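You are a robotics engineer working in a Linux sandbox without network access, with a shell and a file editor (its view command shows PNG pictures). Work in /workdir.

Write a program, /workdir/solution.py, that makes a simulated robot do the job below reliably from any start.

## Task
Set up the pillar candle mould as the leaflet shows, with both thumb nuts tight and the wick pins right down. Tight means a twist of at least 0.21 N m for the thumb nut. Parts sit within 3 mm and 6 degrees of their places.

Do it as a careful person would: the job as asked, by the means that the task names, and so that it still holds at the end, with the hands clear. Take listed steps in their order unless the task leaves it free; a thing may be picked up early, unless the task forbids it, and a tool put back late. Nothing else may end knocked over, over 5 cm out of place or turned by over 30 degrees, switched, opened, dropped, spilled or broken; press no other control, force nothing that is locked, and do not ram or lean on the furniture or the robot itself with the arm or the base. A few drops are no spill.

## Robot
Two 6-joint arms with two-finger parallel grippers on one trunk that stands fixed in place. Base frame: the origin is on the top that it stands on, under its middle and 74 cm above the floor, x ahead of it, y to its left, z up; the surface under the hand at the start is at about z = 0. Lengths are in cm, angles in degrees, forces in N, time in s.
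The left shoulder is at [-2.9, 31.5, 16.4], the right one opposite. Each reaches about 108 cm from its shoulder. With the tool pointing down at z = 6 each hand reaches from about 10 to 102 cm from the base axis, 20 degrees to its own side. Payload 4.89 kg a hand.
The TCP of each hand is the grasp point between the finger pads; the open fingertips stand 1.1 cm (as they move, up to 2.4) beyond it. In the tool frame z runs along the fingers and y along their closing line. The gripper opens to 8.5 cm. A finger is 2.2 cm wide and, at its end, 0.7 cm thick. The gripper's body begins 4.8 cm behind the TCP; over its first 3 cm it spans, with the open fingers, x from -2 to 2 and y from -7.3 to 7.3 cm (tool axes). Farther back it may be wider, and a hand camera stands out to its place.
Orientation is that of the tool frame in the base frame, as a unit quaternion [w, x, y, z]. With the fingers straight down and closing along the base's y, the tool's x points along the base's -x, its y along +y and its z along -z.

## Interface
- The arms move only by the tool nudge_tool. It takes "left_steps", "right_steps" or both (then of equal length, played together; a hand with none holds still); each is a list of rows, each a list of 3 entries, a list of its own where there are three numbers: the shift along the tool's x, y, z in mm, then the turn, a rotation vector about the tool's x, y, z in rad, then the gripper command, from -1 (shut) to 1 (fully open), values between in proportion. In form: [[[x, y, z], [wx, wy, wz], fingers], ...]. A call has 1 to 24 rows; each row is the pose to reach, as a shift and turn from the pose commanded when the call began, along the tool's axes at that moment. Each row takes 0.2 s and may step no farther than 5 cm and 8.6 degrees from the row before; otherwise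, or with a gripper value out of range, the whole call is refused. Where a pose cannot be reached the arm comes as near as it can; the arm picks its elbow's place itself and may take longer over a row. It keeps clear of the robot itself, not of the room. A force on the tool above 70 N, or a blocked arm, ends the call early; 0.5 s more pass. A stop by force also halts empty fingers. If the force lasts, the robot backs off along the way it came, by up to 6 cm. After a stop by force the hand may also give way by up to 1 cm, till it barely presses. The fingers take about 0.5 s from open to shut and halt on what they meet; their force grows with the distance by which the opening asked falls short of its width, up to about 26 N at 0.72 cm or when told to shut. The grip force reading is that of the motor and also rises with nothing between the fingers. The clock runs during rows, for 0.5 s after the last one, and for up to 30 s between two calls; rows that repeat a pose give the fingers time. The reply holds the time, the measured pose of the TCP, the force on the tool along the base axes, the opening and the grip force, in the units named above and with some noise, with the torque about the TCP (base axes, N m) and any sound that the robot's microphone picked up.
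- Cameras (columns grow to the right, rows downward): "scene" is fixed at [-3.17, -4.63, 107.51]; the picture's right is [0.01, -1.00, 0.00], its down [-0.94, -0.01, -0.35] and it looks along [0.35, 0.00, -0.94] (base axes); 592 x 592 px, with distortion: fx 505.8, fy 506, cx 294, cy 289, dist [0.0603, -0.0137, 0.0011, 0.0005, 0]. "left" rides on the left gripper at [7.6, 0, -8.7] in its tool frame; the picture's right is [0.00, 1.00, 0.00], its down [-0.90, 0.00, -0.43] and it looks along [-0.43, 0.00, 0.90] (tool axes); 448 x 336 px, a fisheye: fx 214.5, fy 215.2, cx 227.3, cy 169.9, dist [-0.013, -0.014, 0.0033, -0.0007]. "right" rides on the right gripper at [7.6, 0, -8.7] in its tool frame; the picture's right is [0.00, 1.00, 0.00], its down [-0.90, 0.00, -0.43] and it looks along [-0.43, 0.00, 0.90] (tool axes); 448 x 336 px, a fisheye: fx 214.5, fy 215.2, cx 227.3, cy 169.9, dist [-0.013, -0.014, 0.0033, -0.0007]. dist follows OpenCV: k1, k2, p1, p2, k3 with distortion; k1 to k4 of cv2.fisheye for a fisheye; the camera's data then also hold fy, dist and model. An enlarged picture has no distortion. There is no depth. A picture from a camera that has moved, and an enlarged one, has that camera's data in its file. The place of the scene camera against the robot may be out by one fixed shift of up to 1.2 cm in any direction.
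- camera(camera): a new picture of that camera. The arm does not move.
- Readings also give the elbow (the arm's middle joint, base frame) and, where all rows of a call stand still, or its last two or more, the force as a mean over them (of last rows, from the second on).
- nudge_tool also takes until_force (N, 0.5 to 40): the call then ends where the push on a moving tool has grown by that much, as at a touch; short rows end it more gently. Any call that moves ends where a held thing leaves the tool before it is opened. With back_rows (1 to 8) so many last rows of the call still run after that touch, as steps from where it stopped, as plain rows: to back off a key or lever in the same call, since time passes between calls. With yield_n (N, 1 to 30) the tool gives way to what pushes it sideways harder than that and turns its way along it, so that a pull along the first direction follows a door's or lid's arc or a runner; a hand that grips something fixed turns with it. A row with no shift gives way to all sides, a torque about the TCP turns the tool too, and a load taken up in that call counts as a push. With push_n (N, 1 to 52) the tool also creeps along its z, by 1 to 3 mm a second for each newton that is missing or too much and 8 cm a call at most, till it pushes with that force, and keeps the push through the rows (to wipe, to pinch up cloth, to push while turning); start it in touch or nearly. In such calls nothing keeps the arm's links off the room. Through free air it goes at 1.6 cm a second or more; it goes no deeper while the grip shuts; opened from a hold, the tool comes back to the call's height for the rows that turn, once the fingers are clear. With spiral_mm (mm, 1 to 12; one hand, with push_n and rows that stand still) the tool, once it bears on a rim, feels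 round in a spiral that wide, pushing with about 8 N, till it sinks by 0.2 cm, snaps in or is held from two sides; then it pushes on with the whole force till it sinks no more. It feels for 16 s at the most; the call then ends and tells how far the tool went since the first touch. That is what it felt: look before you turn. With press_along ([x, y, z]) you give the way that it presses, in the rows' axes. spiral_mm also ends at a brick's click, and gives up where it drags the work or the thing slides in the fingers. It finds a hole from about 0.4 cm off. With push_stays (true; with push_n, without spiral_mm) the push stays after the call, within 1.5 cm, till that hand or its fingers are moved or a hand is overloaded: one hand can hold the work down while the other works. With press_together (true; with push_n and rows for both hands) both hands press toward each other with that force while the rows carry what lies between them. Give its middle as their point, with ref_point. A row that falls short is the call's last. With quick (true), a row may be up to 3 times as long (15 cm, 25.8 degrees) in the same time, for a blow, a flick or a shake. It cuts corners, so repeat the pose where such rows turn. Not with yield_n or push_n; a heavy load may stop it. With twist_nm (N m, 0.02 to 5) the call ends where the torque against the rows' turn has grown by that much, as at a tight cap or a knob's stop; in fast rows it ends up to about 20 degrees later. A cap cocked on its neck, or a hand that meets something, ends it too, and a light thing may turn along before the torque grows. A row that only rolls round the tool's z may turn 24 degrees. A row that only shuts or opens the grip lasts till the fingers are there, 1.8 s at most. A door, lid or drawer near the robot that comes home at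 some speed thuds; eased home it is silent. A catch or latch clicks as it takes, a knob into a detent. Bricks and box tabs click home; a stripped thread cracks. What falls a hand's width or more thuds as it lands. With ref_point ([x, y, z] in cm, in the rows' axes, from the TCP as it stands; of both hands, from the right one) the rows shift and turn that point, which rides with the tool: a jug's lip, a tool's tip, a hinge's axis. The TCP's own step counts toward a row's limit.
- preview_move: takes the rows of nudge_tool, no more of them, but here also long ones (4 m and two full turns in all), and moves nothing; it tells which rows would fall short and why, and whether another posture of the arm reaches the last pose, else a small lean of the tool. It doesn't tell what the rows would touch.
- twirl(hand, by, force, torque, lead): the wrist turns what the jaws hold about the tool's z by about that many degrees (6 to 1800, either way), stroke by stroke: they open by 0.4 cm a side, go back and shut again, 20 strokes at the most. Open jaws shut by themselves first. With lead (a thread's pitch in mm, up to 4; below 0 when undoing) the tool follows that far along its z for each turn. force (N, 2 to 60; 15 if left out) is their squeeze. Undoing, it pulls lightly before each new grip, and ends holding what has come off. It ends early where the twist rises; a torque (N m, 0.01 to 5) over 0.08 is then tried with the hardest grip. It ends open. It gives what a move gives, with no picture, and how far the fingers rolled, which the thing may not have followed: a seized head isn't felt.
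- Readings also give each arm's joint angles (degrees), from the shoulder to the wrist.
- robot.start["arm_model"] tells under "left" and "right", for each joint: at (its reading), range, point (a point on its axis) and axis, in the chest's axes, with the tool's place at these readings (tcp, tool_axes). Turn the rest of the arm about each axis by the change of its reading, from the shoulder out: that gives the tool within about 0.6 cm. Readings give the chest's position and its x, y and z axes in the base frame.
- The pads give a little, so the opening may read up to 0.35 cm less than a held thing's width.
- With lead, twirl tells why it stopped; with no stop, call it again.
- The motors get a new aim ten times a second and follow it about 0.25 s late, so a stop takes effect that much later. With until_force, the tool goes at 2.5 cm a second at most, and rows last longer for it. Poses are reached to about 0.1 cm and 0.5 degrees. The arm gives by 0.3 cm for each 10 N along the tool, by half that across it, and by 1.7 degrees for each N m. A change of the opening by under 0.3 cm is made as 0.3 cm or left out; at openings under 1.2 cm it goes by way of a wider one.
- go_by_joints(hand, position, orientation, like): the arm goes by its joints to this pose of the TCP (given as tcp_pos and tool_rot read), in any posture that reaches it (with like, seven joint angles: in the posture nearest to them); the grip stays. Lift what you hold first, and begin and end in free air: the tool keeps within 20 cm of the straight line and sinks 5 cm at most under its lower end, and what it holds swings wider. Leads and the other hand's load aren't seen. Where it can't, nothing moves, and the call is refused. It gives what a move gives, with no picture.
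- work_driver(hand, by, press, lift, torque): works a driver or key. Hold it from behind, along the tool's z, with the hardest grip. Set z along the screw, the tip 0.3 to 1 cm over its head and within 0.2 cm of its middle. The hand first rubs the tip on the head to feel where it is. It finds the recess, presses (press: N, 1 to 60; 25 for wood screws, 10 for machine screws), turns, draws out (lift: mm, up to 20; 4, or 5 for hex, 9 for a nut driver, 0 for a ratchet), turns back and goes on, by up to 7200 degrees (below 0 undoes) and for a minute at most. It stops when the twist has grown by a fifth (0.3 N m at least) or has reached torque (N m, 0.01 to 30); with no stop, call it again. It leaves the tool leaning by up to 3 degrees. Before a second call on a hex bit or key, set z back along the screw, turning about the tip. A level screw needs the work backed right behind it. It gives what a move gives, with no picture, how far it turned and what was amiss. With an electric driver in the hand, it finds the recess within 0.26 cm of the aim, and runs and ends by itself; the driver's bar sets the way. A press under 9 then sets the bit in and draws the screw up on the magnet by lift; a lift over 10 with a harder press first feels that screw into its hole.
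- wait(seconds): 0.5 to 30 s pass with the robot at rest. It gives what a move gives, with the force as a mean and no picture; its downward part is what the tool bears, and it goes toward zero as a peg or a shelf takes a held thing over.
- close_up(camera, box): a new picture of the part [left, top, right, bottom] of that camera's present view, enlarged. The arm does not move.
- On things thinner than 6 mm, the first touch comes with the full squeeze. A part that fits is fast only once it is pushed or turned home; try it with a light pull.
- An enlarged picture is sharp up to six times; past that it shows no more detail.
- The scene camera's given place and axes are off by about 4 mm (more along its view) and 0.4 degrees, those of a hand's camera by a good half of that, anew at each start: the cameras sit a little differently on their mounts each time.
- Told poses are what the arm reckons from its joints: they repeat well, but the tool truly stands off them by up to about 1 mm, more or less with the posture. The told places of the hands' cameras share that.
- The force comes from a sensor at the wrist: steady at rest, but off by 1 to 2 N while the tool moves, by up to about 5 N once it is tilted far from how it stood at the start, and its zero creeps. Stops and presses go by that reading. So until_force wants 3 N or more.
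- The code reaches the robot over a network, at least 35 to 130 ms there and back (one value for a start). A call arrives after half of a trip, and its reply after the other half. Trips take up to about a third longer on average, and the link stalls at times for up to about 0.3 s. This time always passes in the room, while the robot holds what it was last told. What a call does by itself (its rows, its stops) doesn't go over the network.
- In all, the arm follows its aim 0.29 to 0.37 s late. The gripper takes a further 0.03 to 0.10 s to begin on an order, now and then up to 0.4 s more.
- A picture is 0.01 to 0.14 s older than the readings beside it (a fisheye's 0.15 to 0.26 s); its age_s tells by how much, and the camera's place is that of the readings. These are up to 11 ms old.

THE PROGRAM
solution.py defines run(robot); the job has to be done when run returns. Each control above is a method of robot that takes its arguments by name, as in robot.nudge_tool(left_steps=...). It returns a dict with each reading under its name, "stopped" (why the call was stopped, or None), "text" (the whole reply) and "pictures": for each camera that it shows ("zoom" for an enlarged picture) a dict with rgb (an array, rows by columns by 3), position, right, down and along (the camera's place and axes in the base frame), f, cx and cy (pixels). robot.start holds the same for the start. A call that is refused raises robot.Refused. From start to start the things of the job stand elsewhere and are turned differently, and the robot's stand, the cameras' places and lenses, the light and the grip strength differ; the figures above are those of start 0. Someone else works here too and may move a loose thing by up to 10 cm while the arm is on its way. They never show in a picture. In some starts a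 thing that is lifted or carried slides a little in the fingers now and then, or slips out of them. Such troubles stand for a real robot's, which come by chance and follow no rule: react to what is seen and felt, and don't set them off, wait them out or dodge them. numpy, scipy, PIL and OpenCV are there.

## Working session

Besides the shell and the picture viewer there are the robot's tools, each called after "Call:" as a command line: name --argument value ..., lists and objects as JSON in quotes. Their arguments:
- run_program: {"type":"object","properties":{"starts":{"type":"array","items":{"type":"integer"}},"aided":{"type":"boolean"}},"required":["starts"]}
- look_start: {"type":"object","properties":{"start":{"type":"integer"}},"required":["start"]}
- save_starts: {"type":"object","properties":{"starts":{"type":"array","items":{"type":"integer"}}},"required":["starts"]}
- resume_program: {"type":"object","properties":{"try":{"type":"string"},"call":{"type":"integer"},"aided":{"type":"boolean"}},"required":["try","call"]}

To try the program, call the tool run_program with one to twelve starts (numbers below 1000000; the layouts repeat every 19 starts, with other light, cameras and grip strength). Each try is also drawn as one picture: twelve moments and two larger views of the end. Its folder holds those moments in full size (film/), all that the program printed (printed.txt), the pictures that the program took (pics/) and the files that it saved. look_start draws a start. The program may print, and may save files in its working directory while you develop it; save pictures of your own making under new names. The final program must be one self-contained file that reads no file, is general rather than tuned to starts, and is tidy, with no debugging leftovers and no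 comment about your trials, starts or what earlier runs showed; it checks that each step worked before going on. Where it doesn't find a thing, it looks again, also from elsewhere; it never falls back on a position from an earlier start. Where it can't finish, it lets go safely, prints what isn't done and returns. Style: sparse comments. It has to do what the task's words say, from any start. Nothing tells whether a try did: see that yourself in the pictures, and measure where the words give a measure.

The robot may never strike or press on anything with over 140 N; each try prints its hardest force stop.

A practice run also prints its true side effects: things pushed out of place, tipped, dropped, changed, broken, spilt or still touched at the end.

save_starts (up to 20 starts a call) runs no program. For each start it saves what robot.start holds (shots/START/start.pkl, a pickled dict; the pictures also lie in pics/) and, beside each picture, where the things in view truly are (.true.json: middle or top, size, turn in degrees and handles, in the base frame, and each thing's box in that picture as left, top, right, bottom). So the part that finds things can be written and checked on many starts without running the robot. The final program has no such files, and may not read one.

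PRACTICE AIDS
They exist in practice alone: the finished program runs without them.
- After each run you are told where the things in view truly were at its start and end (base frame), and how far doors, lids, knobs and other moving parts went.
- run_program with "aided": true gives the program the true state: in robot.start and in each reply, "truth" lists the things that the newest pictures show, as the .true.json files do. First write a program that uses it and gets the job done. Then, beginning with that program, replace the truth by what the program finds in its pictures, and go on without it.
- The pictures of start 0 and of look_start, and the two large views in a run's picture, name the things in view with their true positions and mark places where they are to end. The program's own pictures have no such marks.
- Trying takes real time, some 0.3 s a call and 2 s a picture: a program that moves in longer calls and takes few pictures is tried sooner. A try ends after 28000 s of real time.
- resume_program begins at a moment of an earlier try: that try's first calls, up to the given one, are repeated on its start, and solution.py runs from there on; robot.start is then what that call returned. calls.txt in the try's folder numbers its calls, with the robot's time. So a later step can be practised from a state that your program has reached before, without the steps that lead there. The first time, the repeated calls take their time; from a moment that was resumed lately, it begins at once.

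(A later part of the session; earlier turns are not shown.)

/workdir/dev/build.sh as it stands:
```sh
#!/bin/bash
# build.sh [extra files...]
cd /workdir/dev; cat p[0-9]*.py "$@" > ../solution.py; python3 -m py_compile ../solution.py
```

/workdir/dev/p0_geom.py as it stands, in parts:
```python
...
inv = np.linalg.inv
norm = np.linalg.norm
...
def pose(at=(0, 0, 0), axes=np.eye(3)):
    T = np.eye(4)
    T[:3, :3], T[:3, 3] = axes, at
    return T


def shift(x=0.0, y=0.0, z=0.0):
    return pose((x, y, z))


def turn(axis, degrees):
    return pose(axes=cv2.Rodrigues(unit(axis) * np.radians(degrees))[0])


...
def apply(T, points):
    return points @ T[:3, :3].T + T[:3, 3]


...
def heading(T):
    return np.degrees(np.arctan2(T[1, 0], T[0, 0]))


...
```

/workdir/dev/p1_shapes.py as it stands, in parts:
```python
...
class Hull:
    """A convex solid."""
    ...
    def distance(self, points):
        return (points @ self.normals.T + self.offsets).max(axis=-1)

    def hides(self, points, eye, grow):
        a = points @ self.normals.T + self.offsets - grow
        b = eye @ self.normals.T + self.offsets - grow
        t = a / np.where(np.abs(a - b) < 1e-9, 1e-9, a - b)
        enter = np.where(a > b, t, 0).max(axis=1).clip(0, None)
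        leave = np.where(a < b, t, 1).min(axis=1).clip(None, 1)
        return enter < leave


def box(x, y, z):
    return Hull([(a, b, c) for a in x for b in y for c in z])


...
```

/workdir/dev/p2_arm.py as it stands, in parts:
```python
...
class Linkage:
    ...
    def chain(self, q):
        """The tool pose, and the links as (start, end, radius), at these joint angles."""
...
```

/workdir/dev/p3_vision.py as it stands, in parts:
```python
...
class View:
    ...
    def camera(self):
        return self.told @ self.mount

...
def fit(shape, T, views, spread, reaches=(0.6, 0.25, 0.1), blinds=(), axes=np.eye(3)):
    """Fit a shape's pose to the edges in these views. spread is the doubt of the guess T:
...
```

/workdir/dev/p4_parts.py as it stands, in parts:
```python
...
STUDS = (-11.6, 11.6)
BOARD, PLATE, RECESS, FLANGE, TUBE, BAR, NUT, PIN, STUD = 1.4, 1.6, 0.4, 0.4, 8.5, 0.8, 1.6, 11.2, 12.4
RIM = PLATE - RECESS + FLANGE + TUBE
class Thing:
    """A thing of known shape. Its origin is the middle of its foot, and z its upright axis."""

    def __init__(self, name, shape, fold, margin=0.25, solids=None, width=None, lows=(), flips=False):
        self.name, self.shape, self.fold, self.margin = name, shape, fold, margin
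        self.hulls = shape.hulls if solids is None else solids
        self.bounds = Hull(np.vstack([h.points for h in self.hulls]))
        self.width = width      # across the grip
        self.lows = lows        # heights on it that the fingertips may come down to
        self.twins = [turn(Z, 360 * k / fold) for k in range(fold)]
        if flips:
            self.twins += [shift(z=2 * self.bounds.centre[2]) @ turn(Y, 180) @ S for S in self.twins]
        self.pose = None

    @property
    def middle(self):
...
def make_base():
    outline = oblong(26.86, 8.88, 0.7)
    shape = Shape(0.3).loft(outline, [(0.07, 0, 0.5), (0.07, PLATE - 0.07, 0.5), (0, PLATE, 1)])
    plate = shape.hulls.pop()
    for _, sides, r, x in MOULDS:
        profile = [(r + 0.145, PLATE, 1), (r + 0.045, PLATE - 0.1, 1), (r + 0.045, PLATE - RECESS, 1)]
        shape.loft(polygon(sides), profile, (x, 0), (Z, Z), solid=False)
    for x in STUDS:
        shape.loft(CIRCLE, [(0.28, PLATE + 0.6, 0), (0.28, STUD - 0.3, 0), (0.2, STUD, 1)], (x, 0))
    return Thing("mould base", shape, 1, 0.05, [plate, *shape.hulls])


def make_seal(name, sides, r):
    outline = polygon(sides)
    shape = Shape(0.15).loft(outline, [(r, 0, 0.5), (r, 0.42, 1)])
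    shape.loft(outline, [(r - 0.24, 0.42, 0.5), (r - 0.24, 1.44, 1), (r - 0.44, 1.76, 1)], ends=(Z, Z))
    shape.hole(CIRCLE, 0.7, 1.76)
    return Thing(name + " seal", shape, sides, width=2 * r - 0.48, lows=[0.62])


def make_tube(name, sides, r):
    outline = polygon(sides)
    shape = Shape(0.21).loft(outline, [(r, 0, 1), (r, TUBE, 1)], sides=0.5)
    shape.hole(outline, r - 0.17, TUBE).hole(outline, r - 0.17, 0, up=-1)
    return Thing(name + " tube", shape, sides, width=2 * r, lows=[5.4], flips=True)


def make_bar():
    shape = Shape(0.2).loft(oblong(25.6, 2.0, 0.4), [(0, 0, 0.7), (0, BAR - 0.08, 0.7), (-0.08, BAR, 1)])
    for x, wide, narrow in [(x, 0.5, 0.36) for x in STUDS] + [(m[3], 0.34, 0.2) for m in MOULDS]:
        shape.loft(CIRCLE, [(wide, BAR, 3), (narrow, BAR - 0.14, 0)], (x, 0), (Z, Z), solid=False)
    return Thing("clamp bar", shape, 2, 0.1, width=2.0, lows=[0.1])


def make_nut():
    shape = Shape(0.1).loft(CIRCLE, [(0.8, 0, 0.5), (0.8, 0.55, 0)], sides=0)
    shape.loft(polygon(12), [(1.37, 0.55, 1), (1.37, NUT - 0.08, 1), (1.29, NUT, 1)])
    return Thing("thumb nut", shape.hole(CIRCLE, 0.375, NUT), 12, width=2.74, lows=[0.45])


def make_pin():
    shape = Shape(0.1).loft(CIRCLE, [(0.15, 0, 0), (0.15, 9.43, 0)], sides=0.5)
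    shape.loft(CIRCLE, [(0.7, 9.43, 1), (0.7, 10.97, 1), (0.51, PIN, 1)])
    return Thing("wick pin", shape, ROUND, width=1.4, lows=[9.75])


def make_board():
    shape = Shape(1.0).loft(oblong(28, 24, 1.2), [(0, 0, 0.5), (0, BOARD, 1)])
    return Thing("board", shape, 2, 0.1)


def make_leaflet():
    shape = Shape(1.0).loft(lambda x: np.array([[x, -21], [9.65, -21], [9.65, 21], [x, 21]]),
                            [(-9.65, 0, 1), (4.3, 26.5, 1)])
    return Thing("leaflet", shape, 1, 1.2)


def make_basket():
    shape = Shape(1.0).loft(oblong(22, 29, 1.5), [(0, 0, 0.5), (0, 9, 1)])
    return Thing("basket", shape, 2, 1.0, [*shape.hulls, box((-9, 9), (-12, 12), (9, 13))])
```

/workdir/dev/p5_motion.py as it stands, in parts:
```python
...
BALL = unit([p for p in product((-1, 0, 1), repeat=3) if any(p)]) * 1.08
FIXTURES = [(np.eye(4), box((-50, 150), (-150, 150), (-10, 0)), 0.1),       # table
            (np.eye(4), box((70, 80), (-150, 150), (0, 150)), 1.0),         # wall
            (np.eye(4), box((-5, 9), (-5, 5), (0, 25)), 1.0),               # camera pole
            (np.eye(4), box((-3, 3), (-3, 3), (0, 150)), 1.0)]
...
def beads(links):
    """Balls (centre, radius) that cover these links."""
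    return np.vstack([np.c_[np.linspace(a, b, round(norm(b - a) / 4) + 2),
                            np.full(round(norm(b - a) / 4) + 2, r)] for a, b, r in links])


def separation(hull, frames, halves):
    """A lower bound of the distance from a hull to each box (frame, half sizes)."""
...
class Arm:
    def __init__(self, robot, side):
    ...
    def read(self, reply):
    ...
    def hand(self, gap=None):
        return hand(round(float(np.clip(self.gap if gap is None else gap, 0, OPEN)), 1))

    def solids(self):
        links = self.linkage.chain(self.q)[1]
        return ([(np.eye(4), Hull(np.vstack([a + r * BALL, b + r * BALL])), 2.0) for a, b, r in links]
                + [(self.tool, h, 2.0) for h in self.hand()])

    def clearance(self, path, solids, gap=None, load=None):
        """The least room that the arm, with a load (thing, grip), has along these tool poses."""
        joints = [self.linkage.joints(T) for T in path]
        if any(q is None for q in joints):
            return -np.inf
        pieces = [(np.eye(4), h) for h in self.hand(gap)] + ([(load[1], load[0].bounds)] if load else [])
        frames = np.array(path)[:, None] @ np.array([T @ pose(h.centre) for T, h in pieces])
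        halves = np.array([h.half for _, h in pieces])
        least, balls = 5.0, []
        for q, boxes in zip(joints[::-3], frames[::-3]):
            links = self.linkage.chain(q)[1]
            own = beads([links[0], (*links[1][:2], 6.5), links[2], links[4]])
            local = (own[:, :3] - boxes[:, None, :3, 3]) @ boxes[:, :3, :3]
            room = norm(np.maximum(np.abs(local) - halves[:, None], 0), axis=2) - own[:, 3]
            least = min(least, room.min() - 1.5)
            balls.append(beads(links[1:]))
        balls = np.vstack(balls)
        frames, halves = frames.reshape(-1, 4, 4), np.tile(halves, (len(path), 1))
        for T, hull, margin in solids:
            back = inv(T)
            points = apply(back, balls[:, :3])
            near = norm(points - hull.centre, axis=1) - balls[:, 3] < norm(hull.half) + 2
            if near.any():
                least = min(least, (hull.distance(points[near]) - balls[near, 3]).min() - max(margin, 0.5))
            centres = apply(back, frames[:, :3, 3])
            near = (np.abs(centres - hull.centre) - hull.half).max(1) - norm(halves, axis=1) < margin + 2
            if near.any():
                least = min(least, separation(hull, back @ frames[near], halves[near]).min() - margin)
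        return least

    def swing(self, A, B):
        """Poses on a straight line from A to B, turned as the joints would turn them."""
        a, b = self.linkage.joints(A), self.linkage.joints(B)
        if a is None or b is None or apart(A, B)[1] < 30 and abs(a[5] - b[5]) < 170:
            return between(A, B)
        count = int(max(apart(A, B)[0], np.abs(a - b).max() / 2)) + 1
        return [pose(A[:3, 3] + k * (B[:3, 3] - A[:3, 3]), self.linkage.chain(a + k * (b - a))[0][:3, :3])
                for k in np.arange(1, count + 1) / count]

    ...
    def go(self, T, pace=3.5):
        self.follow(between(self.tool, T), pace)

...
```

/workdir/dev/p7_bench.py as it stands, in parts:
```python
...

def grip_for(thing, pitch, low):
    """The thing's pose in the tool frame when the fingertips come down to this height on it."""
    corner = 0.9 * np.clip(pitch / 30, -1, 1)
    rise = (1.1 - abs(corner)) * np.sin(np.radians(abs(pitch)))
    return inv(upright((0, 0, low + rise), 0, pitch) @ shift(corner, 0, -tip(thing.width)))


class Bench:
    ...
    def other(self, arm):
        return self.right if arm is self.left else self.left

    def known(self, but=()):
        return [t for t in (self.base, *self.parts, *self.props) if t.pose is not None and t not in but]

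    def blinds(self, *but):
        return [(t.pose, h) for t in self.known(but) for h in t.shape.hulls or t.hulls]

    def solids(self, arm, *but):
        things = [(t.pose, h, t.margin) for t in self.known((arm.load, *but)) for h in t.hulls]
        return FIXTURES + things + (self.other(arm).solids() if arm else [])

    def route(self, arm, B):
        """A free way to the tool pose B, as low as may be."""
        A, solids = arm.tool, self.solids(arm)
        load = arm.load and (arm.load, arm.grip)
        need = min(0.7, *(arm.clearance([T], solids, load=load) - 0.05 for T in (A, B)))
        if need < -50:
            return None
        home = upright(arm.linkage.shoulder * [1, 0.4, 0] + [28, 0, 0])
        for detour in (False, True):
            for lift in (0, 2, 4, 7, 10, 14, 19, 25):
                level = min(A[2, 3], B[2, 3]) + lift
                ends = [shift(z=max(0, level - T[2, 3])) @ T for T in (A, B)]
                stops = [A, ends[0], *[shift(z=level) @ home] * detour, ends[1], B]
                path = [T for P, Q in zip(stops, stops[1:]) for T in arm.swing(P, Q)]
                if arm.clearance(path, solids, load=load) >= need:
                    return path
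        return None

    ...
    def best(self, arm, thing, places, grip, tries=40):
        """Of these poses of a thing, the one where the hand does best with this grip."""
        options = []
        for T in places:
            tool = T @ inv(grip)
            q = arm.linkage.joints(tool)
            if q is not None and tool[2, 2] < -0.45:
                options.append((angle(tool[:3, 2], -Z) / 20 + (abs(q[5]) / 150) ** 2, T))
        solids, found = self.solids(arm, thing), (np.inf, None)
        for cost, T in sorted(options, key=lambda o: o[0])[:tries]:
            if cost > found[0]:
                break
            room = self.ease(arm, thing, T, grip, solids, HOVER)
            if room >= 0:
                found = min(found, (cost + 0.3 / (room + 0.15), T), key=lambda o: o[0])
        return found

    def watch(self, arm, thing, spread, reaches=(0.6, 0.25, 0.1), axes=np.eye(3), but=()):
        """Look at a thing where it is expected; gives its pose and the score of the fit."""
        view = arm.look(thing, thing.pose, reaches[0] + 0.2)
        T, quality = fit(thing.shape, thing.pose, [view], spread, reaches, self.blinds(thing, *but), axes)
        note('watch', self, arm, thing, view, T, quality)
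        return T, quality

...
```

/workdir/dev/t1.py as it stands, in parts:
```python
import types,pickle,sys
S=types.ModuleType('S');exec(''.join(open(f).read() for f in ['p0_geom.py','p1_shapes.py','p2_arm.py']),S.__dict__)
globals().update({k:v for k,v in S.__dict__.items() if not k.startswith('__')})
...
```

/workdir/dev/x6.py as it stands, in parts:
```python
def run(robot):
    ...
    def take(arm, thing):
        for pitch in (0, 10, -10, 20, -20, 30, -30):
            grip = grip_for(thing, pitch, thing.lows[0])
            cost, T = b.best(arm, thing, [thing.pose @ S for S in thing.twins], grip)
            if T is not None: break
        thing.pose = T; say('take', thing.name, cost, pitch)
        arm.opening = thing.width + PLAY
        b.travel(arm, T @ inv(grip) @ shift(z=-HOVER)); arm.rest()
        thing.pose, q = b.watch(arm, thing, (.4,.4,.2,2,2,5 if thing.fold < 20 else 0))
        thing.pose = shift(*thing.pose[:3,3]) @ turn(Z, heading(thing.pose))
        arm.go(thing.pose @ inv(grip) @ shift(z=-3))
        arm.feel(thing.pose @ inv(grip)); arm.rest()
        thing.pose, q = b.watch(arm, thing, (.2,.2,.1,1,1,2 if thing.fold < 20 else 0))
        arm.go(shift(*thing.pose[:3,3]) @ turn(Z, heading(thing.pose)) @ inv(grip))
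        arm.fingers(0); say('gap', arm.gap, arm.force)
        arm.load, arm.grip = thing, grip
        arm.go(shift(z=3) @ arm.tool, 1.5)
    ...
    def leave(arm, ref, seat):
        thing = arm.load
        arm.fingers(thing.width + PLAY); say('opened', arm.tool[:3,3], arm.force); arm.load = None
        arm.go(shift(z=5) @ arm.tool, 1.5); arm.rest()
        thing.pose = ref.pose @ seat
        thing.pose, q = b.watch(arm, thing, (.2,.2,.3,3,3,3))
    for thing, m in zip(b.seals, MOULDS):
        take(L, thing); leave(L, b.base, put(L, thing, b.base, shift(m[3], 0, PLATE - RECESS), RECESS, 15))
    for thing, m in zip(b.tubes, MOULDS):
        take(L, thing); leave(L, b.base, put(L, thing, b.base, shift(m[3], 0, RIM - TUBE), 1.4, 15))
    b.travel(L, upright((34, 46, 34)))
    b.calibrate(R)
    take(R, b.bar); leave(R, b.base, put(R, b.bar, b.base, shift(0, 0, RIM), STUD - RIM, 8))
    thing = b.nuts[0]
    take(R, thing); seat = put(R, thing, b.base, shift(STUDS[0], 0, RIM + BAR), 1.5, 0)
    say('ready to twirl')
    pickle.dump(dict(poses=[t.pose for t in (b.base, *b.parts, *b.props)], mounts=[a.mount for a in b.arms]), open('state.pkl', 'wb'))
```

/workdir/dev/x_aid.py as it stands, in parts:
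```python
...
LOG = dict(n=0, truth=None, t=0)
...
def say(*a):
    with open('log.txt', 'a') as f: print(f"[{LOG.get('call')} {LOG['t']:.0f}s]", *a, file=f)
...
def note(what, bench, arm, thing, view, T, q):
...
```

```bash
cd /workdir/dev; python3 - <<'E'
s=open('p5_motion.py').read()
i=s.index("    def clearance(");j=s.index("    def swing(")
s=s[:i]+'''    def clearance(self, path, solids, gap=None, load=None, extra=0.0):
        """The least room that the arm, with a load (thing, grip), has along these tool poses.
        It counts in each solid's margins beyond the one that is needed: below zero is too near."""
        joints = [self.linkage.joints(T) for T in path]
        if any(q is None for q in joints):
            return -np.inf
        pieces = [(np.eye(4), h) for h in self.hand(gap)] + ([(load[1], load[0].bounds)] if load else [])
        frames = np.array(path)[:, None] @ np.array([T @ pose(h.centre) for T, h in pieces])
        halves = np.array([h.half for _, h in pieces])
        least, balls = 3.0, []
        for q, boxes in zip(joints[::-2], frames[::-2]):
            links = self.linkage.chain(q)[1]
            own = beads([links[0], (*links[1][:2], 6.5), links[2], links[4]])
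            local = (own[:, :3] - boxes[:, None, :3, 3]) @ boxes[:, :3, :3]
            room = norm(np.maximum(np.abs(local) - halves[:, None], 0), axis=2) - own[:, 3]
            least = min(least, room.min() / 1.5 - 1)
            balls.append(beads(links[1:]))
        balls = np.vstack(balls)
        frames, halves = frames.reshape(-1, 4, 4), np.tile(halves, (len(path), 1))
        for T, hull, margin in solids:
            back = inv(T)
            points = apply(back, balls[:, :3])
            near = hull.at_least(points) - balls[:, 3] < 3
            if near.any():
                room = (hull.distance(points[near]) - balls[near, 3]).min()
                least = min(least, room / max(margin, 0.6) - 1)
            near = hull.at_least(apply(back, frames[:, :3, 3])) - norm(halves, axis=1) < 4 * margin + extra
            if near.any():
                room = separation(hull, back @ frames[near], halves[near]).min()
                least = min(least, (room - extra) / margin - 1)
        return least

'''+s[j:]
s=s.replace("box((-50, 150), (-150, 150), (-10, 0)), 0.1),       # table","box((-50, 150), (-150, 150), (-10, 0)), 0.06),      # table")
open('p5_motion.py','w').write(s)
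s=open('p1_shapes.py').read()
s=s.replace('''    def hides(self''','''    def at_least(self, points):
        """A quick lower bound of the distance."""
        return (np.abs(points - self.centre) - self.half).max(axis=-1)

    def hides(self''')
open('p1_shapes.py','w').write(s)
s=open('p4_parts.py').read()
s=s.replace('''    def __init__(self, name, shape, fold, margin=0.25, solids=None, width=None, lows=(), flips=False):
        self.name, self.shape, self.fold, self.margin = name, shape, fold, margin
        self.hulls = shape.hulls if solids is None else solids
        self.bounds = Hull(np.vstack([h.points for h in self.hulls]))
        self.width = width      # across the grip
        self.lows = lows        # heights on it that the fingertips may come down to
''','''    def __init__(self, name, shape, fold, margin=0.25, more=(), width=None, low=None, flips=False):
        self.name, self.shape, self.fold = name, shape, fold
        self.solids = [(h, margin) for h in shape.hulls] + list(more)      # with the room to leave
        self.bounds = Hull(np.vstack([h.points for h, _ in self.solids]))
        self.width = width      # across the grip
        self.low = low          # the height on it that the fingertips come down to
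''')
s=s.replace('''shape, 1, 0.05, [plate, *shape.hulls])''','''shape, 1, 0.3, [(plate, 0.05)])''')
s=s.replace("lows=[0.62]","low=0.65").replace("lows=[5.4]","low=5.4").replace("lows=[0.1]","low=0.12").replace("lows=[0.45]","low=0.45").replace("lows=[9.75]","low=9.75")
s=s.replace('''2, 1.0, [*shape.hulls, box((-9, 9), (-12, 12), (9, 13))])''','''2, 0.6, [(box((-9, 9), (-12, 12), (9, 13)), 0.6)])''')
s=s.replace('''Thing("board", shape, 2, 0.1)''','''Thing("board", shape, 2, 0.06)''').replace('''shape, 1, 1.2)''','''shape, 1, 0.8)''')
s=s.replace("1.4, 1.6, 0.4, 0.4, 8.5","1.4, 1.6, 0.4, 0.45, 8.5")
s=s.replace("        self.pose = None\n","        self.pose = None\n        self.seated = False\n")
open('p4_parts.py','w').write(s)
s=open('p7_bench.py').read()
s=s.replace("def grip_for(thing, pitch, low):","def grip_for(thing, pitch):").replace("(0, 0, low + rise)","(0, 0, thing.low + rise)").replace("when the fingertips come down to this height on it","when the hand takes it with this lean")
s=s.replace("for h in t.shape.hulls or t.hulls]","for h, _ in t.solids]")
s=s.replace("[(t.pose, h, t.margin) for t in self.known((arm.load, *but)) for h in t.hulls]","[(t.pose, h, 0.05 if t.seated else margin)\n                  for t in self.known((arm.load, *but)) for h, margin in t.solids]")
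s=s.replace("return FIXTURES + things + (self.other(arm).solids() if arm else [])","return FIXTURES + things + self.other(arm).solids()")
s=s.replace('''        need = min(0.7, *(arm.clearance([T], solids, load=load) - 0.05 for T in (A, B)))
        if need < -50:
            return None
''','''        extra = next((e for e in (0.8, 0.4, 0, -0.4) if arm.clearance([A, B], solids, load=load, extra=e) >= 0), None)
        if extra is None:
            return None
''').replace("load=load) >= need:","load=load, extra=extra) >= 0:")
s=s.replace("cost + 0.3 / (room + 0.15)","cost + 1 / (room + 0.5) - 1 / 3.5")
s=s.replace('''        T, quality = fit(thing.shape, thing.pose, [view], spread, reaches, self.blinds(thing, *but), axes)
        note('watch', self, arm, thing, view, T, quality)
        return T, quality''','''        squash = np.diag([1, min(1, arm.gap / thing.width) if thing is arm.load and thing in self.seals else 1, 1, 1])
        T, quality = fit(thing.shape, thing.pose @ squash, [view], spread, reaches, self.blinds(thing, *but), axes)
        note('watch', self, arm, thing, view, T, quality)
        return T @ inv(squash), quality''')
open('p7_bench.py','w').write(s)
s=open('x6.py').read()
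s=s.replace(", thing.lows[0])",")").replace("arm.load = None\n","arm.load = None; thing.seated = True\n")
s=s[:s.index("    say('ready to twirl')")]+'''    say('ready to twirl')
    pickle.dump(dict(poses=[t.pose for t in (b.base, *b.parts, *b.props)], mounts=[a.mount for a in b.arms], grip=R.grip), open('state.pkl', 'wb'))
'''
open('x6.py','w').write(s)
E
./build.sh x_aid.py x6.py; sed -n '47,56p' ../runs/010_start0/log.txt | cut -c1-200
```

```text
[114 114s]    grip change [ 0.    0.01 -0.03  0.14 -0.    0.12]
[120 114s] #21 watch left mould base (32.95,-1.27,0.08) yaw -39.2 tilt 0.4 q=0.75 moved [0.01 0.04] err [-0.08 -0.05  0.08] 
[122 117s] off [-0.01 -0.02  0.66] [-1.   0.8 -0.2]
[123 118s]     nudge_tool {'until_force': 6.0} -> stopped in row 5 (left hand): the force on the tool changed by as much as was asked; the commanded pose now lies on the row's line, as far along as th
[123 118s] felt [-0.02 -0.01  0.1 ] [-0.3 -0.3  0.5]
[124 120s]     nudge_tool {'push_n': 15} -> None |   
[124 120s] pressed [ 0.04 -0.03 -0.04] [-1.7  1.3 13. ]
[125 122s] opened [27.75  3.08  4.54] [-0.1  0.1 -0.2]
[128 125s] #22 watch left square seal (27.68,3.01,1.52) yaw -39.0 tilt 5.2 q=0.66 moved [0.34 5.54] err [-0.06 -0.14  0.1 ] 
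[128 125s] take round tube 0.05849009445730248 0
```

Call:
run_program --starts '[0]' --aided true

```text
start 0: the program crashed; ended at 275 s after 260 calls; force stops 0; side effects: pm bridge is still touched; picture: runs/011_start0/film.png
truly, at the start (base frame, cm): mould base middle [33.0, -1.2, 6.2], turned 141.0 degrees; round seal middle [24.1, 29.5, 2.3], turned 164.0 degrees; round mould tube middle [18.4, 17.1, 4.3], turned 43.0 degrees; wick pin middle [31.7, -34.9, 7.2], turned -90.0 degrees; hexagonal seal middle [47.6, 40.6, 2.3], turned 97.0 degrees; hexagonal mould tube middle [35.7, 32.2, 5.7], turned 149.0 degrees; wick pin middle [37.7, -34.9, 7.2], turned -90.0 degrees; square seal middle [46.3, 31.3, 2.3], turned -116.0 degrees; square mould tube middle [36.2, 41.0, 5.7], turned 164.0 degrees; wick pin middle [43.7, -34.9, 7.2], turned -90.0 degrees; clamp bar middle [35.8, -19.5, 3.0], turned 0.0 degrees; thumb nut middle [26.5, -30.4, 2.2], turned 149.0 degrees; thumb nut middle [38.8, -27.5, 2.2], turned 90.0 degrees; napkin middle [35.8, -51.8, 1.6], its own corners [[33.5, -56.1, 0.1], [28.0, -50.7, 0.4], [31.8, -40.6, 2.8], [45.5, -58.1, 0.1]], 34% lying open; clamp board middle [35.8, -27.5, 2.5], turned -90.0 degrees; mould leaflet middle [62.2, -1.9, 13.3], turned -91.0 degrees
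truly, at the end (base frame, cm): mould base middle [33.0, -1.2, 6.2], turned 141.0 degrees; round seal middle [38.1, -5.3, 2.1], turned 51.0 degrees; round mould tube middle [38.1, -5.3, 6.0], turned 42.0 degrees; wick pin middle [31.7, -34.9, 7.2], turned -90.0 degrees; hexagonal seal middle [33.0, -1.2, 2.1], turned 21.0 degrees; hexagonal mould tube middle [29.5, 33.5, 5.7], turned 145.0 degrees; wick pin middle [37.7, -34.9, 7.2], turned -90.0 degrees; square seal middle [27.9, 3.0, 2.1], turned -129.0 degrees; square mould tube middle [27.9, 3.0, 6.0], turned 141.0 degrees; wick pin middle [43.7, -34.9, 7.2], turned -90.0 degrees; clamp bar middle [35.8, -19.4, 6.0], turned 0.0 degrees; thumb nut middle [26.5, -30.4, 2.2], turned 149.0 degrees; thumb nut middle [38.8, -27.5, 2.2], turned 90.0 degrees; clamp board middle [35.8, -27.5, 2.5], turned -90.0 degrees; mould leaflet middle [62.2, -1.9, 13.3], turned -91.0 degrees; napkin middle [35.8, -51.8, 1.6], its own corners [[33.5, -56.1, 0.1], [28.0, -50.7, 0.4], [31.8, -40.6, 2.8], [45.5, -58.1, 0.1]], 34% lying open
Traceback (most recent call last):
  File "solution.py", line 943, in run
    take(R, b.bar); leave(R, b.base, put(R, b.bar, b.base, shift(0, 0, RIM), STUD - RIM, 8))
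                                     ~~~^^^^^^^^^^^^^^^^^^^^^^^^^^^^^^^^^^^^^^^^^^^^^^^^^^^
  File "solution.py", line 918, in put
    seat = inv(ref.pose) @ T; say('put', thing.name, cost)
           ~~~~~~~~~~~~~~^~~
ValueError: matmul: Input operand 1 does not have enough dimensions (has 0, gufunc core with signature (n?,k),(k,m?)->(n?,m?) requires 1)
```

```bash
cd /workdir; grep -v "nudge_tool\|mould base" runs/011_start0/log.txt | cut -c1-200 | sed -n '4,12p;18,24p;30,42p;55,90p'
```

```text
[29 32s] gap 4.08 [-1.  -0.1  5.1]
[30 34s] put round seal 1.1562875122961112
[34 45s] #4 watch left round seal (38.13,-5.42,3.45) yaw -159.2 tilt 0.3 q=0.81 moved [0.16 0.12] err [-0.08 -0.12  0.03] 
[34 45s]    grip change [-0.04  0.06 -0.14  0.02 -0.11 -0.  ]
[43 48s] #6 watch left round seal (38.04,-5.43,2.02) yaw -159.3 tilt 0.4 q=0.81 moved [0.02 0.08] err [-0.06 -0.14 -0.  ] 
[43 48s]    grip change [-0.01  0.02  0.01 -0.06  0.05  0.01]
[51 51s] off [-0.02 -0.    0.69] [-0.6  0.   0.1]
[52 52s] felt [0.01 0.01 0.03] [-0.4 -0.3  0.5]
[53 54s] pressed [0.02 0.   0.01] [-2.5  3.3 14.5]
[67 78s] gap 3.56 [-2.4 -0.8  4. ]
[68 79s] put hexagonal seal 0.005813505046146306
[72 86s] #11 watch left hexagonal seal (33.07,-1.34,3.60) yaw -39.4 tilt 0.6 q=0.73 moved [0.12 0.33] err [-0.03 -0.13  0.08] 
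[72 86s]    grip change [ 0.11 -0.03 -0.03 -0.19 -0.19 -0.18]
[81 89s] #13 watch left hexagonal seal (32.95,-1.25,1.99) yaw -39.4 tilt 0.1 q=0.75 moved [0.04 0.23] err [-0.05 -0.05  0.07] 
[81 89s]    grip change [-0.02 -0.02 -0.03 -0.    0.23 -0.  ]
[89 92s] off [-0.02 -0.02  0.7 ] [-1.2 -0.9  0. ]
[98 104s] #16 watch left square seal (46.30,31.20,1.57) yaw -26.2 tilt 0.3 q=0.78 moved [0.18 0.35] err [-0.01 -0.1   0.15] 
[102 110s] #17 watch left square seal (46.29,31.22,1.54) yaw -26.1 tilt 0.0 q=0.74 moved [0.05 0.04] err [-0.01 -0.08  0.12] 
[104 112s] gap 3.76 [-0.7 -0.1  2.7]
[105 114s] put square seal 0.017866895611683087
[108 119s] #18 watch left square seal (27.96,2.78,3.48) yaw -39.3 tilt 0.2 q=0.73 moved [0.11 0.35] err [-0.04 -0.12  0.06] 
[108 119s]    grip change [ 0.05 -0.04 -0.1  -0.21  0.11 -0.26]
[117 122s] #20 watch left square seal (27.95,2.96,2.05) yaw -39.3 tilt 0.3 q=0.76 moved [0.06 0.07] err [-0.05 -0.13  0.13] 
[117 122s]    grip change [ 0.    0.02  0.06 -0.04  0.05 -0.02]
[125 125s] off [-0.01 -0.06  0.71] [-0.8  0.3 -0.1]
[126 127s] felt [-0.03 -0.03  0.13] [ 0.5 -0.6  0.9]
[127 128s] pressed [-0.   -0.04  0.09] [-3.6  0.1 16.5]
[128 130s] opened [27.81  2.93  4.27] [-0.4 -0.4  0.3]
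[131 133s] #22 watch left square seal (27.88,2.86,1.32) yaw -39.2 tilt 0.1 q=0.73 moved [0.1  0.38] err [-0.02 -0.14  0.1 ] 
[161 166s] opened [38.1  -5.33  8.95] [-1.  -0.1 -0.6]
[164 169s] #29 watch left round tube (38.06,-5.38,1.64) yaw -39.5 tilt 0.4 q=0.65 moved [0.07 0.76] err [-0.02 -0.09 -0.11] 
[164 169s] take hexagonal tube 0.02131010394002497 0
[167 174s] #30 watch left hexagonal tube (35.47,32.36,1.51) yaw 30.7 tilt 1.3 q=0.03 moved [0.29 2.15] err [ 5.95 -1.28  0.06] 
[171 179s] #31 watch left hexagonal tube (35.61,32.26,1.59) yaw 30.2 tilt 0.2 q=0.05 moved [0.19 0.5 ] err [ 6.02 -1.45  0.14] 
[173 182s] gap 0.0 [-0.5  0.5  0. ]
[174 183s] put hexagonal tube 0.013315583049335444
[177 189s] #32 watch left hexagonal tube (32.67,-1.04,4.94) yaw -39.1 tilt 0.2 q=0.24 moved [0.34 0.26] err [  3.07 -34.73   3.49] 
[177 189s]    grip change [-0.34 -0.06 -0.05 -0.23 -0.1   0.08]
[184 192s] #34 watch left hexagonal tube (33.07,-1.37,3.15) yaw -39.0 tilt 0.9 q=0.27 moved [0.33 1.  ] err [  3.46 -35.14   1.7 ] 
[184 192s]    grip change [ 0.16 -0.03 -0.29  0.7   0.7   0.06]
[190 194s] off [-0.05 -0.01  1.7 ] [-0.7  0.  -0.4]
[191 197s] felt [ 0.02 -0.03 -0.35] [0.  0.5 0.7]
[192 198s] pressed [ 0.01 -0.04 -3.54] [-1.  -0.3  0.1]
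[193 200s] opened [33.13 -1.23  6.02] [-1.  -0.4 -0.2]
[196 203s] #36 watch left hexagonal tube (32.87,-1.21,2.17) yaw -39.0 tilt 0.6 q=0.25 moved [0.53 0.51] err [  3.31 -34.88   0.72] 
[196 203s] take square tube 0.07261780986689786 0
[199 208s] #37 watch left square tube (36.24,40.92,1.35) yaw -16.1 tilt 0.2 q=0.76 moved [0.13 0.22] err [ 0.03 -0.09 -0.1 ] 
[203 214s] #38 watch left square tube (36.23,40.90,1.36) yaw -16.5 tilt 0.4 q=0.69 moved [0.03 0.54] err [ 0.06 -0.1  -0.09] 
[205 216s] gap 4.4 [-0.5 -0.2  0.8]
[206 217s] put square tube 0.004962200431460118
[209 223s] #39 watch left square tube (27.87,2.92,4.83) yaw -38.8 tilt 0.5 q=0.72 moved [0.07 0.33] err [-0.02 -0.12 -0.02] 
[209 223s]    grip change [ 0.03 -0.05 -0.04  0.17  0.19  0.21]
[216 226s] #41 watch left square tube (27.86,2.93,3.43) yaw -39.4 tilt 0.0 q=0.72 moved [0.06 0.08] err [-0.04 -0.16  0.08] 
[216 226s]    grip change [-0.01  0.01  0.06 -0.03 -0.03 -0.07]
[222 228s] off [ 0.03 -0.07  1.78] [-0.4  0.7 -0.4]
[223 231s] felt [ 0.06 -0.    0.12] [0.  0.6 1.1]
[224 232s] pressed [ 0.07 -0.01  0.1 ] [-2.2  2.4 13.7]
[225 234s] opened [27.93  2.96  9.32] [0.1 0.7 0.5]
[228 237s] #43 watch left square tube (27.90,2.94,1.68) yaw -39.0 tilt 0.2 q=0.72 moved [0.08 0.21] err [ 0.02 -0.06 -0.07] 
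[248 259s] take clamp bar 0.011410730308008044 0
[252 265s] #45 watch right clamp bar (35.89,-19.46,2.59) yaw -0.0 tilt 0.6 q=0.73 moved [0.1  0.59] err [ 0.09  0.04 -0.01] 
[257 271s] #46 watch right clamp bar (35.90,-19.46,2.59) yaw -0.1 tilt 0.1 q=0.77 moved [0.01 0.13] err [ 0.1   0.04 -0.01] 
[259 274s] gap 2.0 [-0.6 -0.2  0.9]
```

```bash
cd /workdir/dev; python3 - <<'E'
s=open('x6.py').read()
s=s.replace('''        thing.pose = shift(*thing.pose[:3,3]) @ turn(Z, heading(thing.pose))
        arm.go(thing.pose @ inv(grip) @ shift(z=-3))''','''        if q < .45:
            robot.camera(camera=arm.side)
            t = min((t for t in LOG['truth'] if t['name'].replace(' mould', '') == thing.name), key=lambda t: norm(t['centre'] - thing.middle))
            thing.pose = pose(t['centre']) @ turn(Z, t['yaw']) @ pose(-thing.bounds.centre); arm.go(shift(z=8) @ arm.tool)
            return take(arm, thing)
        thing.pose = shift(*thing.pose[:3,3]) @ turn(Z, heading(thing.pose))
        arm.go(thing.pose @ inv(grip) @ shift(z=-3))''')
s=s.replace("(.2,.2,.3,3,3,3))","(.2,.2,.3,3,3,3)); thing.pose = ref.pose @ seat")
open('x6.py','w').write(s)
E
./build.sh x_aid.py x6.py
```

```text
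(no output)
```

Call:
run_program --starts '[0]' --aided true

```text
start 0: the program ran to its end; ended at 321 s after 307 calls; force stops 0; side effects: pm nut0 is still touched; picture: runs/012_start0/film.png
truly, at the start (base frame, cm): mould base middle [33.0, -1.2, 6.2], turned 141.0 degrees; round seal middle [24.1, 29.5, 2.3], turned 164.0 degrees; round mould tube middle [18.4, 17.1, 4.3], turned 43.0 degrees; wick pin middle [31.7, -34.9, 7.2], turned -90.0 degrees; hexagonal seal middle [47.6, 40.6, 2.3], turned 97.0 degrees; hexagonal mould tube middle [35.7, 32.2, 5.7], turned 149.0 degrees; wick pin middle [37.7, -34.9, 7.2], turned -90.0 degrees; square seal middle [46.3, 31.3, 2.3], turned -116.0 degrees; square mould tube middle [36.2, 41.0, 5.7], turned 164.0 degrees; wick pin middle [43.7, -34.9, 7.2], turned -90.0 degrees; clamp bar middle [35.8, -19.5, 3.0], turned 0.0 degrees; thumb nut middle [26.5, -30.4, 2.2], turned 149.0 degrees; thumb nut middle [38.8, -27.5, 2.2], turned 90.0 degrees; napkin middle [35.8, -51.8, 1.6], its own corners [[33.5, -56.1, 0.1], [28.0, -50.7, 0.4], [31.8, -40.6, 2.8], [45.5, -58.1, 0.1]], 34% lying open; clamp board middle [35.8, -27.5, 2.5], turned -90.0 degrees; mould leaflet middle [62.2, -1.9, 13.3], turned -91.0 degrees
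truly, at the end (base frame, cm): mould base middle [33.0, -1.2, 6.2], turned 141.0 degrees; round seal middle [38.0, -5.4, 2.1], turned 52.0 degrees; round mould tube middle [38.0, -5.4, 6.0], turned 42.0 degrees; wick pin middle [31.7, -34.9, 7.2], turned -90.0 degrees; hexagonal seal middle [33.0, -1.2, 2.1], turned 21.0 degrees; hexagonal mould tube middle [33.0, -1.2, 6.0], turned 81.0 degrees; wick pin middle [37.7, -34.9, 7.2], turned -90.0 degrees; square seal middle [27.8, 2.9, 2.1], turned -129.0 degrees; square mould tube middle [27.8, 2.9, 6.0], turned 141.0 degrees; wick pin middle [43.7, -34.9, 7.2], turned -90.0 degrees; clamp bar middle [32.9, -1.2, 10.6], turned -39.0 degrees; thumb nut middle [23.9, 6.1, 12.4], turned -115.0 degrees; thumb nut middle [38.8, -27.5, 2.2], turned 90.0 degrees; tube board middle [35.8, 30.5, 0.7], turned -90.0 degrees; mould leaflet middle [62.2, -1.9, 13.3], turned -91.0 degrees; clamp board middle [35.8, -27.5, 2.5], turned -90.0 degrees
```

```bash
cd /workdir; tail -36 runs/012_start0/log.txt | cut -c1-200
```

```text
[224 234s] opened [27.86  2.92  9.27] [-1.2  0.   0.6]
[227 237s] #43 watch left square tube (27.81,2.87,1.71) yaw -39.4 tilt 0.1 q=0.74 moved [0.09 0.25] err [ 0.01 -0.14 -0.04] 
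[247 259s] #44 mount right mould base (33.05,-1.11,-0.01) yaw -39.3 tilt 0.1 q=0.74 moved [0.16 0.11] err [ 0.05  0.08 -0.01] ('mount', array([-0.14, -0.3 ,  0.12, -0.01, -0.24, -0.1 ]))
[247 259s] take clamp bar 0.011410730308008044 0
[251 265s] #45 watch right clamp bar (35.88,-19.45,2.60) yaw -0.0 tilt 0.5 q=0.73 moved [0.09 0.52] err [0.08 0.05 0.  ] 
[256 271s] #46 watch right clamp bar (35.86,-19.45,2.59) yaw -0.1 tilt 0.1 q=0.78 moved [0.02 0.15] err [ 0.06  0.05 -0.01] 
[258 273s] gap 2.0 [-1.  -0.2  0.9]
[259 275s] put clamp bar 1.6344129365927706
[263 279s] #47 watch right clamp bar (33.06,-1.11,14.44) yaw -39.1 tilt 0.2 q=0.72 moved [0.05 0.18] err [ 0.06 -0.01  0.04] 
[263 279s]    grip change [-0.02  0.04  0.02 -0.05 -0.06  0.16]
[267 279s] #48 watch right mould base (33.04,-1.13,-0.01) yaw -39.3 tilt 0.0 q=0.85 moved [0.02 0.06] err [ 0.04  0.07 -0.01] 
[271 282s] #49 watch right clamp bar (33.08,-1.12,12.79) yaw -39.1 tilt 0.5 q=0.70 moved [0.03 0.17] err [ 0.08 -0.03 -0.01] 
[271 282s]    grip change [ 0.02 -0.   -0.02  0.16 -0.04 -0.  ]
[275 282s] #50 watch right mould base (33.05,-1.14,-0.03) yaw -39.3 tilt 0.0 q=0.84 moved [0.03 0.05] err [ 0.04  0.06 -0.03] 
[277 284s] off [ 0.04 -0.01  2.52] [-0.7  0.2  0. ]
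[278 288s]     nudge_tool {'until_force': 6.0} -> stopped in row 12 (right hand): the force on the tool changed by as much as was asked; the commanded pose now lies on the row's line, as far along as 
[278 288s] felt [0.02 0.02 0.07] [-0.5  0.   0.7]
[279 289s]     nudge_tool {'push_n': 8} -> None |   
[279 289s] pressed [0.03 0.02 0.06] [-2.2 -1.3  8.3]
[280 291s] opened [33.05 -1.13 12.71] [-0.7  0.4  0.6]
[284 294s] #51 watch right clamp bar (33.05,-1.09,10.19) yaw -39.5 tilt 0.2 q=0.64 moved [0.09 0.35] err [ 0.05  0.01 -0.01] 
[284 294s] take thumb nut 0.27059741717318964 0
[287 298s] #52 watch right thumb nut (26.68,-30.42,1.18) yaw -44.8 tilt 0.3 q=0.70 moved [ 0.29 13.77] err [ 0.18 -0.02 -0.22] 
[291 304s] #53 watch right thumb nut (26.63,-30.44,1.26) yaw -45.7 tilt 0.1 q=0.81 moved [0.1  0.99] err [ 0.13 -0.04 -0.14] 
[293 307s] gap 2.72 [-1.   0.1  0.5]
[294 308s] put thumb nut 0.04340876204443489
[297 314s] #54 watch right thumb nut (24.30,6.29,14.24) yaw 49.7 tilt 0.3 q=0.75 moved [0.17 0.77] err [ 0.1   0.19 -0.16] 
[297 314s]    grip change [-0.01  0.01 -0.17 -0.21  0.2  -0.71]
[299 314s] #55 watch right mould base (33.01,-1.14,0.05) yaw -39.3 tilt 0.2 q=0.63 moved [0.09 0.24] err [0.02 0.04 0.05] 
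[302 317s] #56 watch right thumb nut (24.04,6.13,12.95) yaw 50.8 tilt 0.4 q=0.76 moved [0.05 0.23] err [ 0.15  0.13 -0.15] 
[302 317s]    grip change [-0.04  0.03  0.01 -0.02  0.21  0.07]
[304 317s] #57 watch right mould base (32.99,-1.11,0.07) yaw -39.3 tilt 0.3 q=0.62 moved [0.04 0.06] err [0.01 0.07 0.07] 
[306 319s] off [-0.03  0.    1.82] [-0.9 -0.2  0.2]
[307 321s]     nudge_tool {'until_force': 6.0} -> stopped in row 8 (right hand): the force on the tool changed by as much as was asked; the commanded pose now lies on the row's line, as far along as t
[307 321s] felt [-0.02  0.04  0.35] [-0.8  0.6  0.6]
[307 321s] ready to twirl
```

```bash
cd /workdir; tail -3 runs/012_start0/calls.txt; cat > solution.py <<'E'
import time
def run(robot):
    print(list(robot.start.keys()))
    def rep(r):
        p = robot.camera(camera='right'); t = p['truth']; t = t['things'] if isinstance(t, dict) else t
        print(r['text'].split('\n')[0][:500], '|', r['stopped'], r['t'], r['right_tcp_pos'], r['right_contact_force'], r['right_ft_torque'], r['right_finger_gap'])
        print('   ', [(x['name'], x['centre'], x['yaw'], x['tilt']) for x in t if ('nut' in x['name'] and x['centre'][2] > 8) or 'base' in x['name']])
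    rep(robot.wait(seconds=.5))
    for i in range(4):
        t0 = time.time()
        r = robot.twirl(hand='right', by=720, lead=1.0, torque=0.3)
        print('real', time.time() - t0); rep(r)
        if i == 0: print(r['text'])
E
```

```text
305 317.9 s nudge_tool
306 319.1 s wait
307 321.3 s nudge_tool
```

Call:
resume_program --try "012_start0" --call 307 --aided true

```text
start 0: the program ran to its end; ended at 534 s after 10 calls; force stops 0; side effects: none; picture: runs/013_start0/film.png
truly, at the start (base frame, cm): mould base middle [33.0, -1.2, 6.2], turned 141.0 degrees; round seal middle [24.1, 29.5, 2.3], turned 164.0 degrees; round mould tube middle [18.4, 17.1, 4.3], turned 43.0 degrees; wick pin middle [31.7, -34.9, 7.2], turned -90.0 degrees; hexagonal seal middle [47.6, 40.6, 2.3], turned 97.0 degrees; hexagonal mould tube middle [35.7, 32.2, 5.7], turned 149.0 degrees; wick pin middle [37.7, -34.9, 7.2], turned -90.0 degrees; square seal middle [46.3, 31.3, 2.3], turned -116.0 degrees; square mould tube middle [36.2, 41.0, 5.7], turned 164.0 degrees; wick pin middle [43.7, -34.9, 7.2], turned -90.0 degrees; clamp bar middle [35.8, -19.5, 3.0], turned 0.0 degrees; thumb nut middle [26.5, -30.4, 2.2], turned 149.0 degrees; thumb nut middle [38.8, -27.5, 2.2], turned 90.0 degrees; napkin middle [35.8, -51.8, 1.6], its own corners [[33.5, -56.1, 0.1], [28.0, -50.7, 0.4], [31.8, -40.6, 2.8], [45.5, -58.1, 0.1]], 34% lying open; clamp board middle [35.8, -27.5, 2.5], turned -90.0 degrees; mould leaflet middle [62.2, -1.9, 13.3], turned -91.0 degrees
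truly, at the end (base frame, cm): mould base middle [32.9, -1.2, 6.2], turned 141.0 degrees; round seal middle [38.0, -5.3, 2.1], turned 52.0 degrees; round mould tube middle [38.0, -5.3, 6.0], turned 42.0 degrees; wick pin middle [31.7, -34.9, 7.2], turned -90.0 degrees; hexagonal seal middle [32.9, -1.2, 2.1], turned 21.0 degrees; hexagonal mould tube middle [32.9, -1.2, 6.0], turned 81.0 degrees; wick pin middle [37.7, -34.9, 7.2], turned -90.0 degrees; square seal middle [27.8, 2.9, 2.1], turned -129.0 degrees; square mould tube middle [27.7, 2.9, 6.0], turned 141.0 degrees; wick pin middle [43.7, -34.9, 7.2], turned -90.0 degrees; clamp bar middle [32.8, -1.2, 11.4], turned -39.0 degrees; thumb nut middle [23.9, 6.1, 11.6], turned -87.0 degrees; thumb nut middle [38.8, -27.5, 2.2], turned 90.0 degrees; tube board middle [35.8, 30.5, 0.7], turned -90.0 degrees; mould leaflet middle [62.2, -1.9, 13.3], turned -91.0 degrees; clamp board middle [35.8, -27.5, 2.5], turned -90.0 degrees
['stopped', 'text', 't', 'left_tcp_pos', 'left_tool_rot', 'left_contact_force', 'left_ft_torque', 'left_finger_gap', 'left_finger_force', 'left_joint angles', 'left_elbow', 'right_tcp_pos', 'right_tool_rot', 'right_contact_force', 'right_ft_torque', 'right_finger_gap', 'right_finger_force', 'right_joint angles', 'right_elbow', "right joints allow a turn about the tool's z of", 'chest position', 'chest axes', 'stopped in row 8 (right hand)', 'truth', 'pictures', 'arm_model']
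t: 322.3 | None 322.3 [24.07, 6.23, 14.4] [-0.7, 4.0, 0.1] [-0.03, -0.15, 0.0] 2.72
    [('mould base', [33.0, -1.2, 6.2], 141.0, 0), ('thumb nut', [23.9, 6.1, 12.4], -115.0, 0)]
real 160.49832797050476
t: 373.4 | None 373.4 [23.92, 6.01, 14.14] [-1.0, 0.2, 0.1] [-0.03, -0.15, 0.02] 4.16
    [('mould base', [32.9, -1.2, 6.2], 141.0, 0), ('thumb nut', [23.9, 6.1, 12.2], -115.0, 0)]
t: 373.4
left_tcp_pos: [33.83, 45.98, 34.11]
left_tool_rot: [0.003, 0.0, 1.0, -0.001]
left_contact_force: [-0.3, -0.1, 0.3]
left_mean force: [-0.56, 0.08, 0.25]
left_ft_torque: [0.0, -0.04, -0.01]
left_finger_gap: 5.6
left_finger_force: 0.0
left_joint angles: [-36.8, -34.3, 0.0, 114.4, 80.2, 89.8, -36.8]
left_elbow: [-12.8, 27.1, 51.48]
right_tcp_pos: [23.92, 6.01, 14.14]
right_tool_rot: [0.0, -0.43, 0.903, 0.009]
right_contact_force: [-1.0, 0.2, 0.1]
right_mean force: [-0.72, 0.32, 0.18]
right_ft_torque: [-0.03, -0.15, 0.02]
right_finger_gap: 4.16
right_finger_force: 0.1
right_joint angles: [54.0, 7.6, 0.0, 113.5, 121.5, 89.2, 3.1]
right_elbow: [8.72, -37.09, 58.49]
chest position: [-0.01, -0.0, 16.4]
chest axes: [[1.0, 0.0, 0.0], [0.0, 1.0, 0.0], [0.0, 0.0, 1.0]]
fingers rolled: 720.0
strokes: 6
real 147.84706354141235
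t: 424.9 | None 424.9 [23.94, 6.03, 14.08] [-0.6, 0.1, 0.2] [-0.01, -0.09, 0.02] 4.16
    [('mould base', [32.9, -1.2, 6.2], 141.0, 0), ('thumb nut', [23.9, 6.1, 12.0], -115.0, 0)]
real 152.1716330051422
t: 475.3 | None 475.3 [23.93, 5.97, 13.95] [-0.2, 0.5, 0.3] [-0.07, -0.04, 0.01] 4.16
    [('mould base', [32.9, -1.2, 6.2], 141.0, 0), ('thumb nut', [23.9, 6.0, 11.8], -115.0, 0)]
real 165.14745163917542
t: 533.8 | the twist at the wrist rose to the torque asked for 533.8 [23.9, 6.05, 13.75] [-0.3, 0.0, 0.0] [-0.02, -0.06, 0.02] 4.16
    [('mould base', [32.9, -1.2, 6.2], 141.0, 0), ('thumb nut', [23.9, 6.1, 11.6], -87.0, 0)]
```

```bash
cd /workdir; cat runs/013*/printed.txt | cut -c1-700
```

```text
['stopped', 'text', 't', 'left_tcp_pos', 'left_tool_rot', 'left_contact_force', 'left_ft_torque', 'left_finger_gap', 'left_finger_force', 'left_joint angles', 'left_elbow', 'right_tcp_pos', 'right_tool_rot', 'right_contact_force', 'right_ft_torque', 'right_finger_gap', 'right_finger_force', 'right_joint angles', 'right_elbow', "right joints allow a turn about the tool's z of", 'chest position', 'chest axes', 'stopped in row 8 (right hand)', 'truth', 'pictures', 'arm_model']
t: 322.3 | None 322.3 [24.07, 6.23, 14.4] [-0.7, 4.0, 0.1] [-0.03, -0.15, 0.0] 2.72
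    [('mould base', [33.0, -1.2, 6.2], 141.0, 0), ('thumb nut', [23.9, 6.1, 12.4], -115.0, 0)]
real 160.49832797050476
t: 373.4 | None 373.4 [23.92, 6.01, 14.14] [-1.0, 0.2, 0.1] [-0.03, -0.15, 0.02] 4.16
    [('mould base', [32.9, -1.2, 6.2], 141.0, 0), ('thumb nut', [23.9, 6.1, 12.2], -115.0, 0)]
t: 373.4
left_tcp_pos: [33.83, 45.98, 34.11]
left_tool_rot: [0.003, 0.0, 1.0, -0.001]
left_contact_force: [-0.3, -0.1, 0.3]
left_mean force: [-0.56, 0.08, 0.25]
left_ft_torque: [0.0, -0.04, -0.01]
left_finger_gap: 5.6
left_finger_force: 0.0
left_joint angles: [-36.8, -34.3, 0.0, 114.4, 80.2, 89.8, -36.8]
left_elbow: [-12.8, 27.1, 51.48]
right_tcp_pos: [23.92, 6.01, 14.14]
right_tool_rot: [0.0, -0.43, 0.903, 0.009]
right_contact_force: [-1.0, 0.2, 0.1]
right_mean force: [-0.72, 0.32, 0.18]
right_ft_torque: [-0.03, -0.15, 0.02]
right_finger_gap: 4.16
right_finger_force: 0.1
right_joint angles: [54.0, 7.6, 0.0, 113.5, 121.5, 89.2, 3.1]
right_elbow: [8.72, -37.09, 58.49]
chest position: [-0.01, -0.0, 16.4]
chest axes: [[1.0, 0.0, 0.0], [0.0, 1.0, 0.0], [0.0, 0.0, 1.0]]
fingers rolled: 720.0
strokes: 6
real 147.84706354141235
t: 424.9 | None 424.9 [23.94, 6.03, 14.08] [-0.6, 0.1, 0.2] [-0.01, -0.09, 0.02] 4.16
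    [('mould base', [32.9, -1.2, 6.2], 141.0, 0), ('thumb nut', [23.9, 6.1, 12.0], -115.0, 0)]
real 152.1716330051422
t: 475.3 | None 475.3 [23.93, 5.97, 13.95] [-0.2, 0.5, 0.3] [-0.07, -0.04, 0.01] 4.16
    [('mould base', [32.9, -1.2, 6.2], 141.0, 0), ('thumb nut', [23.9, 6.0, 11.8], -115.0, 0)]
real 165.14745163917542
t: 533.8 | the twist at the wrist rose to the torque asked for 533.8 [23.9, 6.05, 13.75] [-0.3, 0.0, 0.0] [-0.02, -0.06, 0.02] 4.16
    [('mould base', [32.9, -1.2, 6.2], 141.0, 0), ('thumb nut', [23.9, 6.1, 11.6], -87.0, 0)]
```

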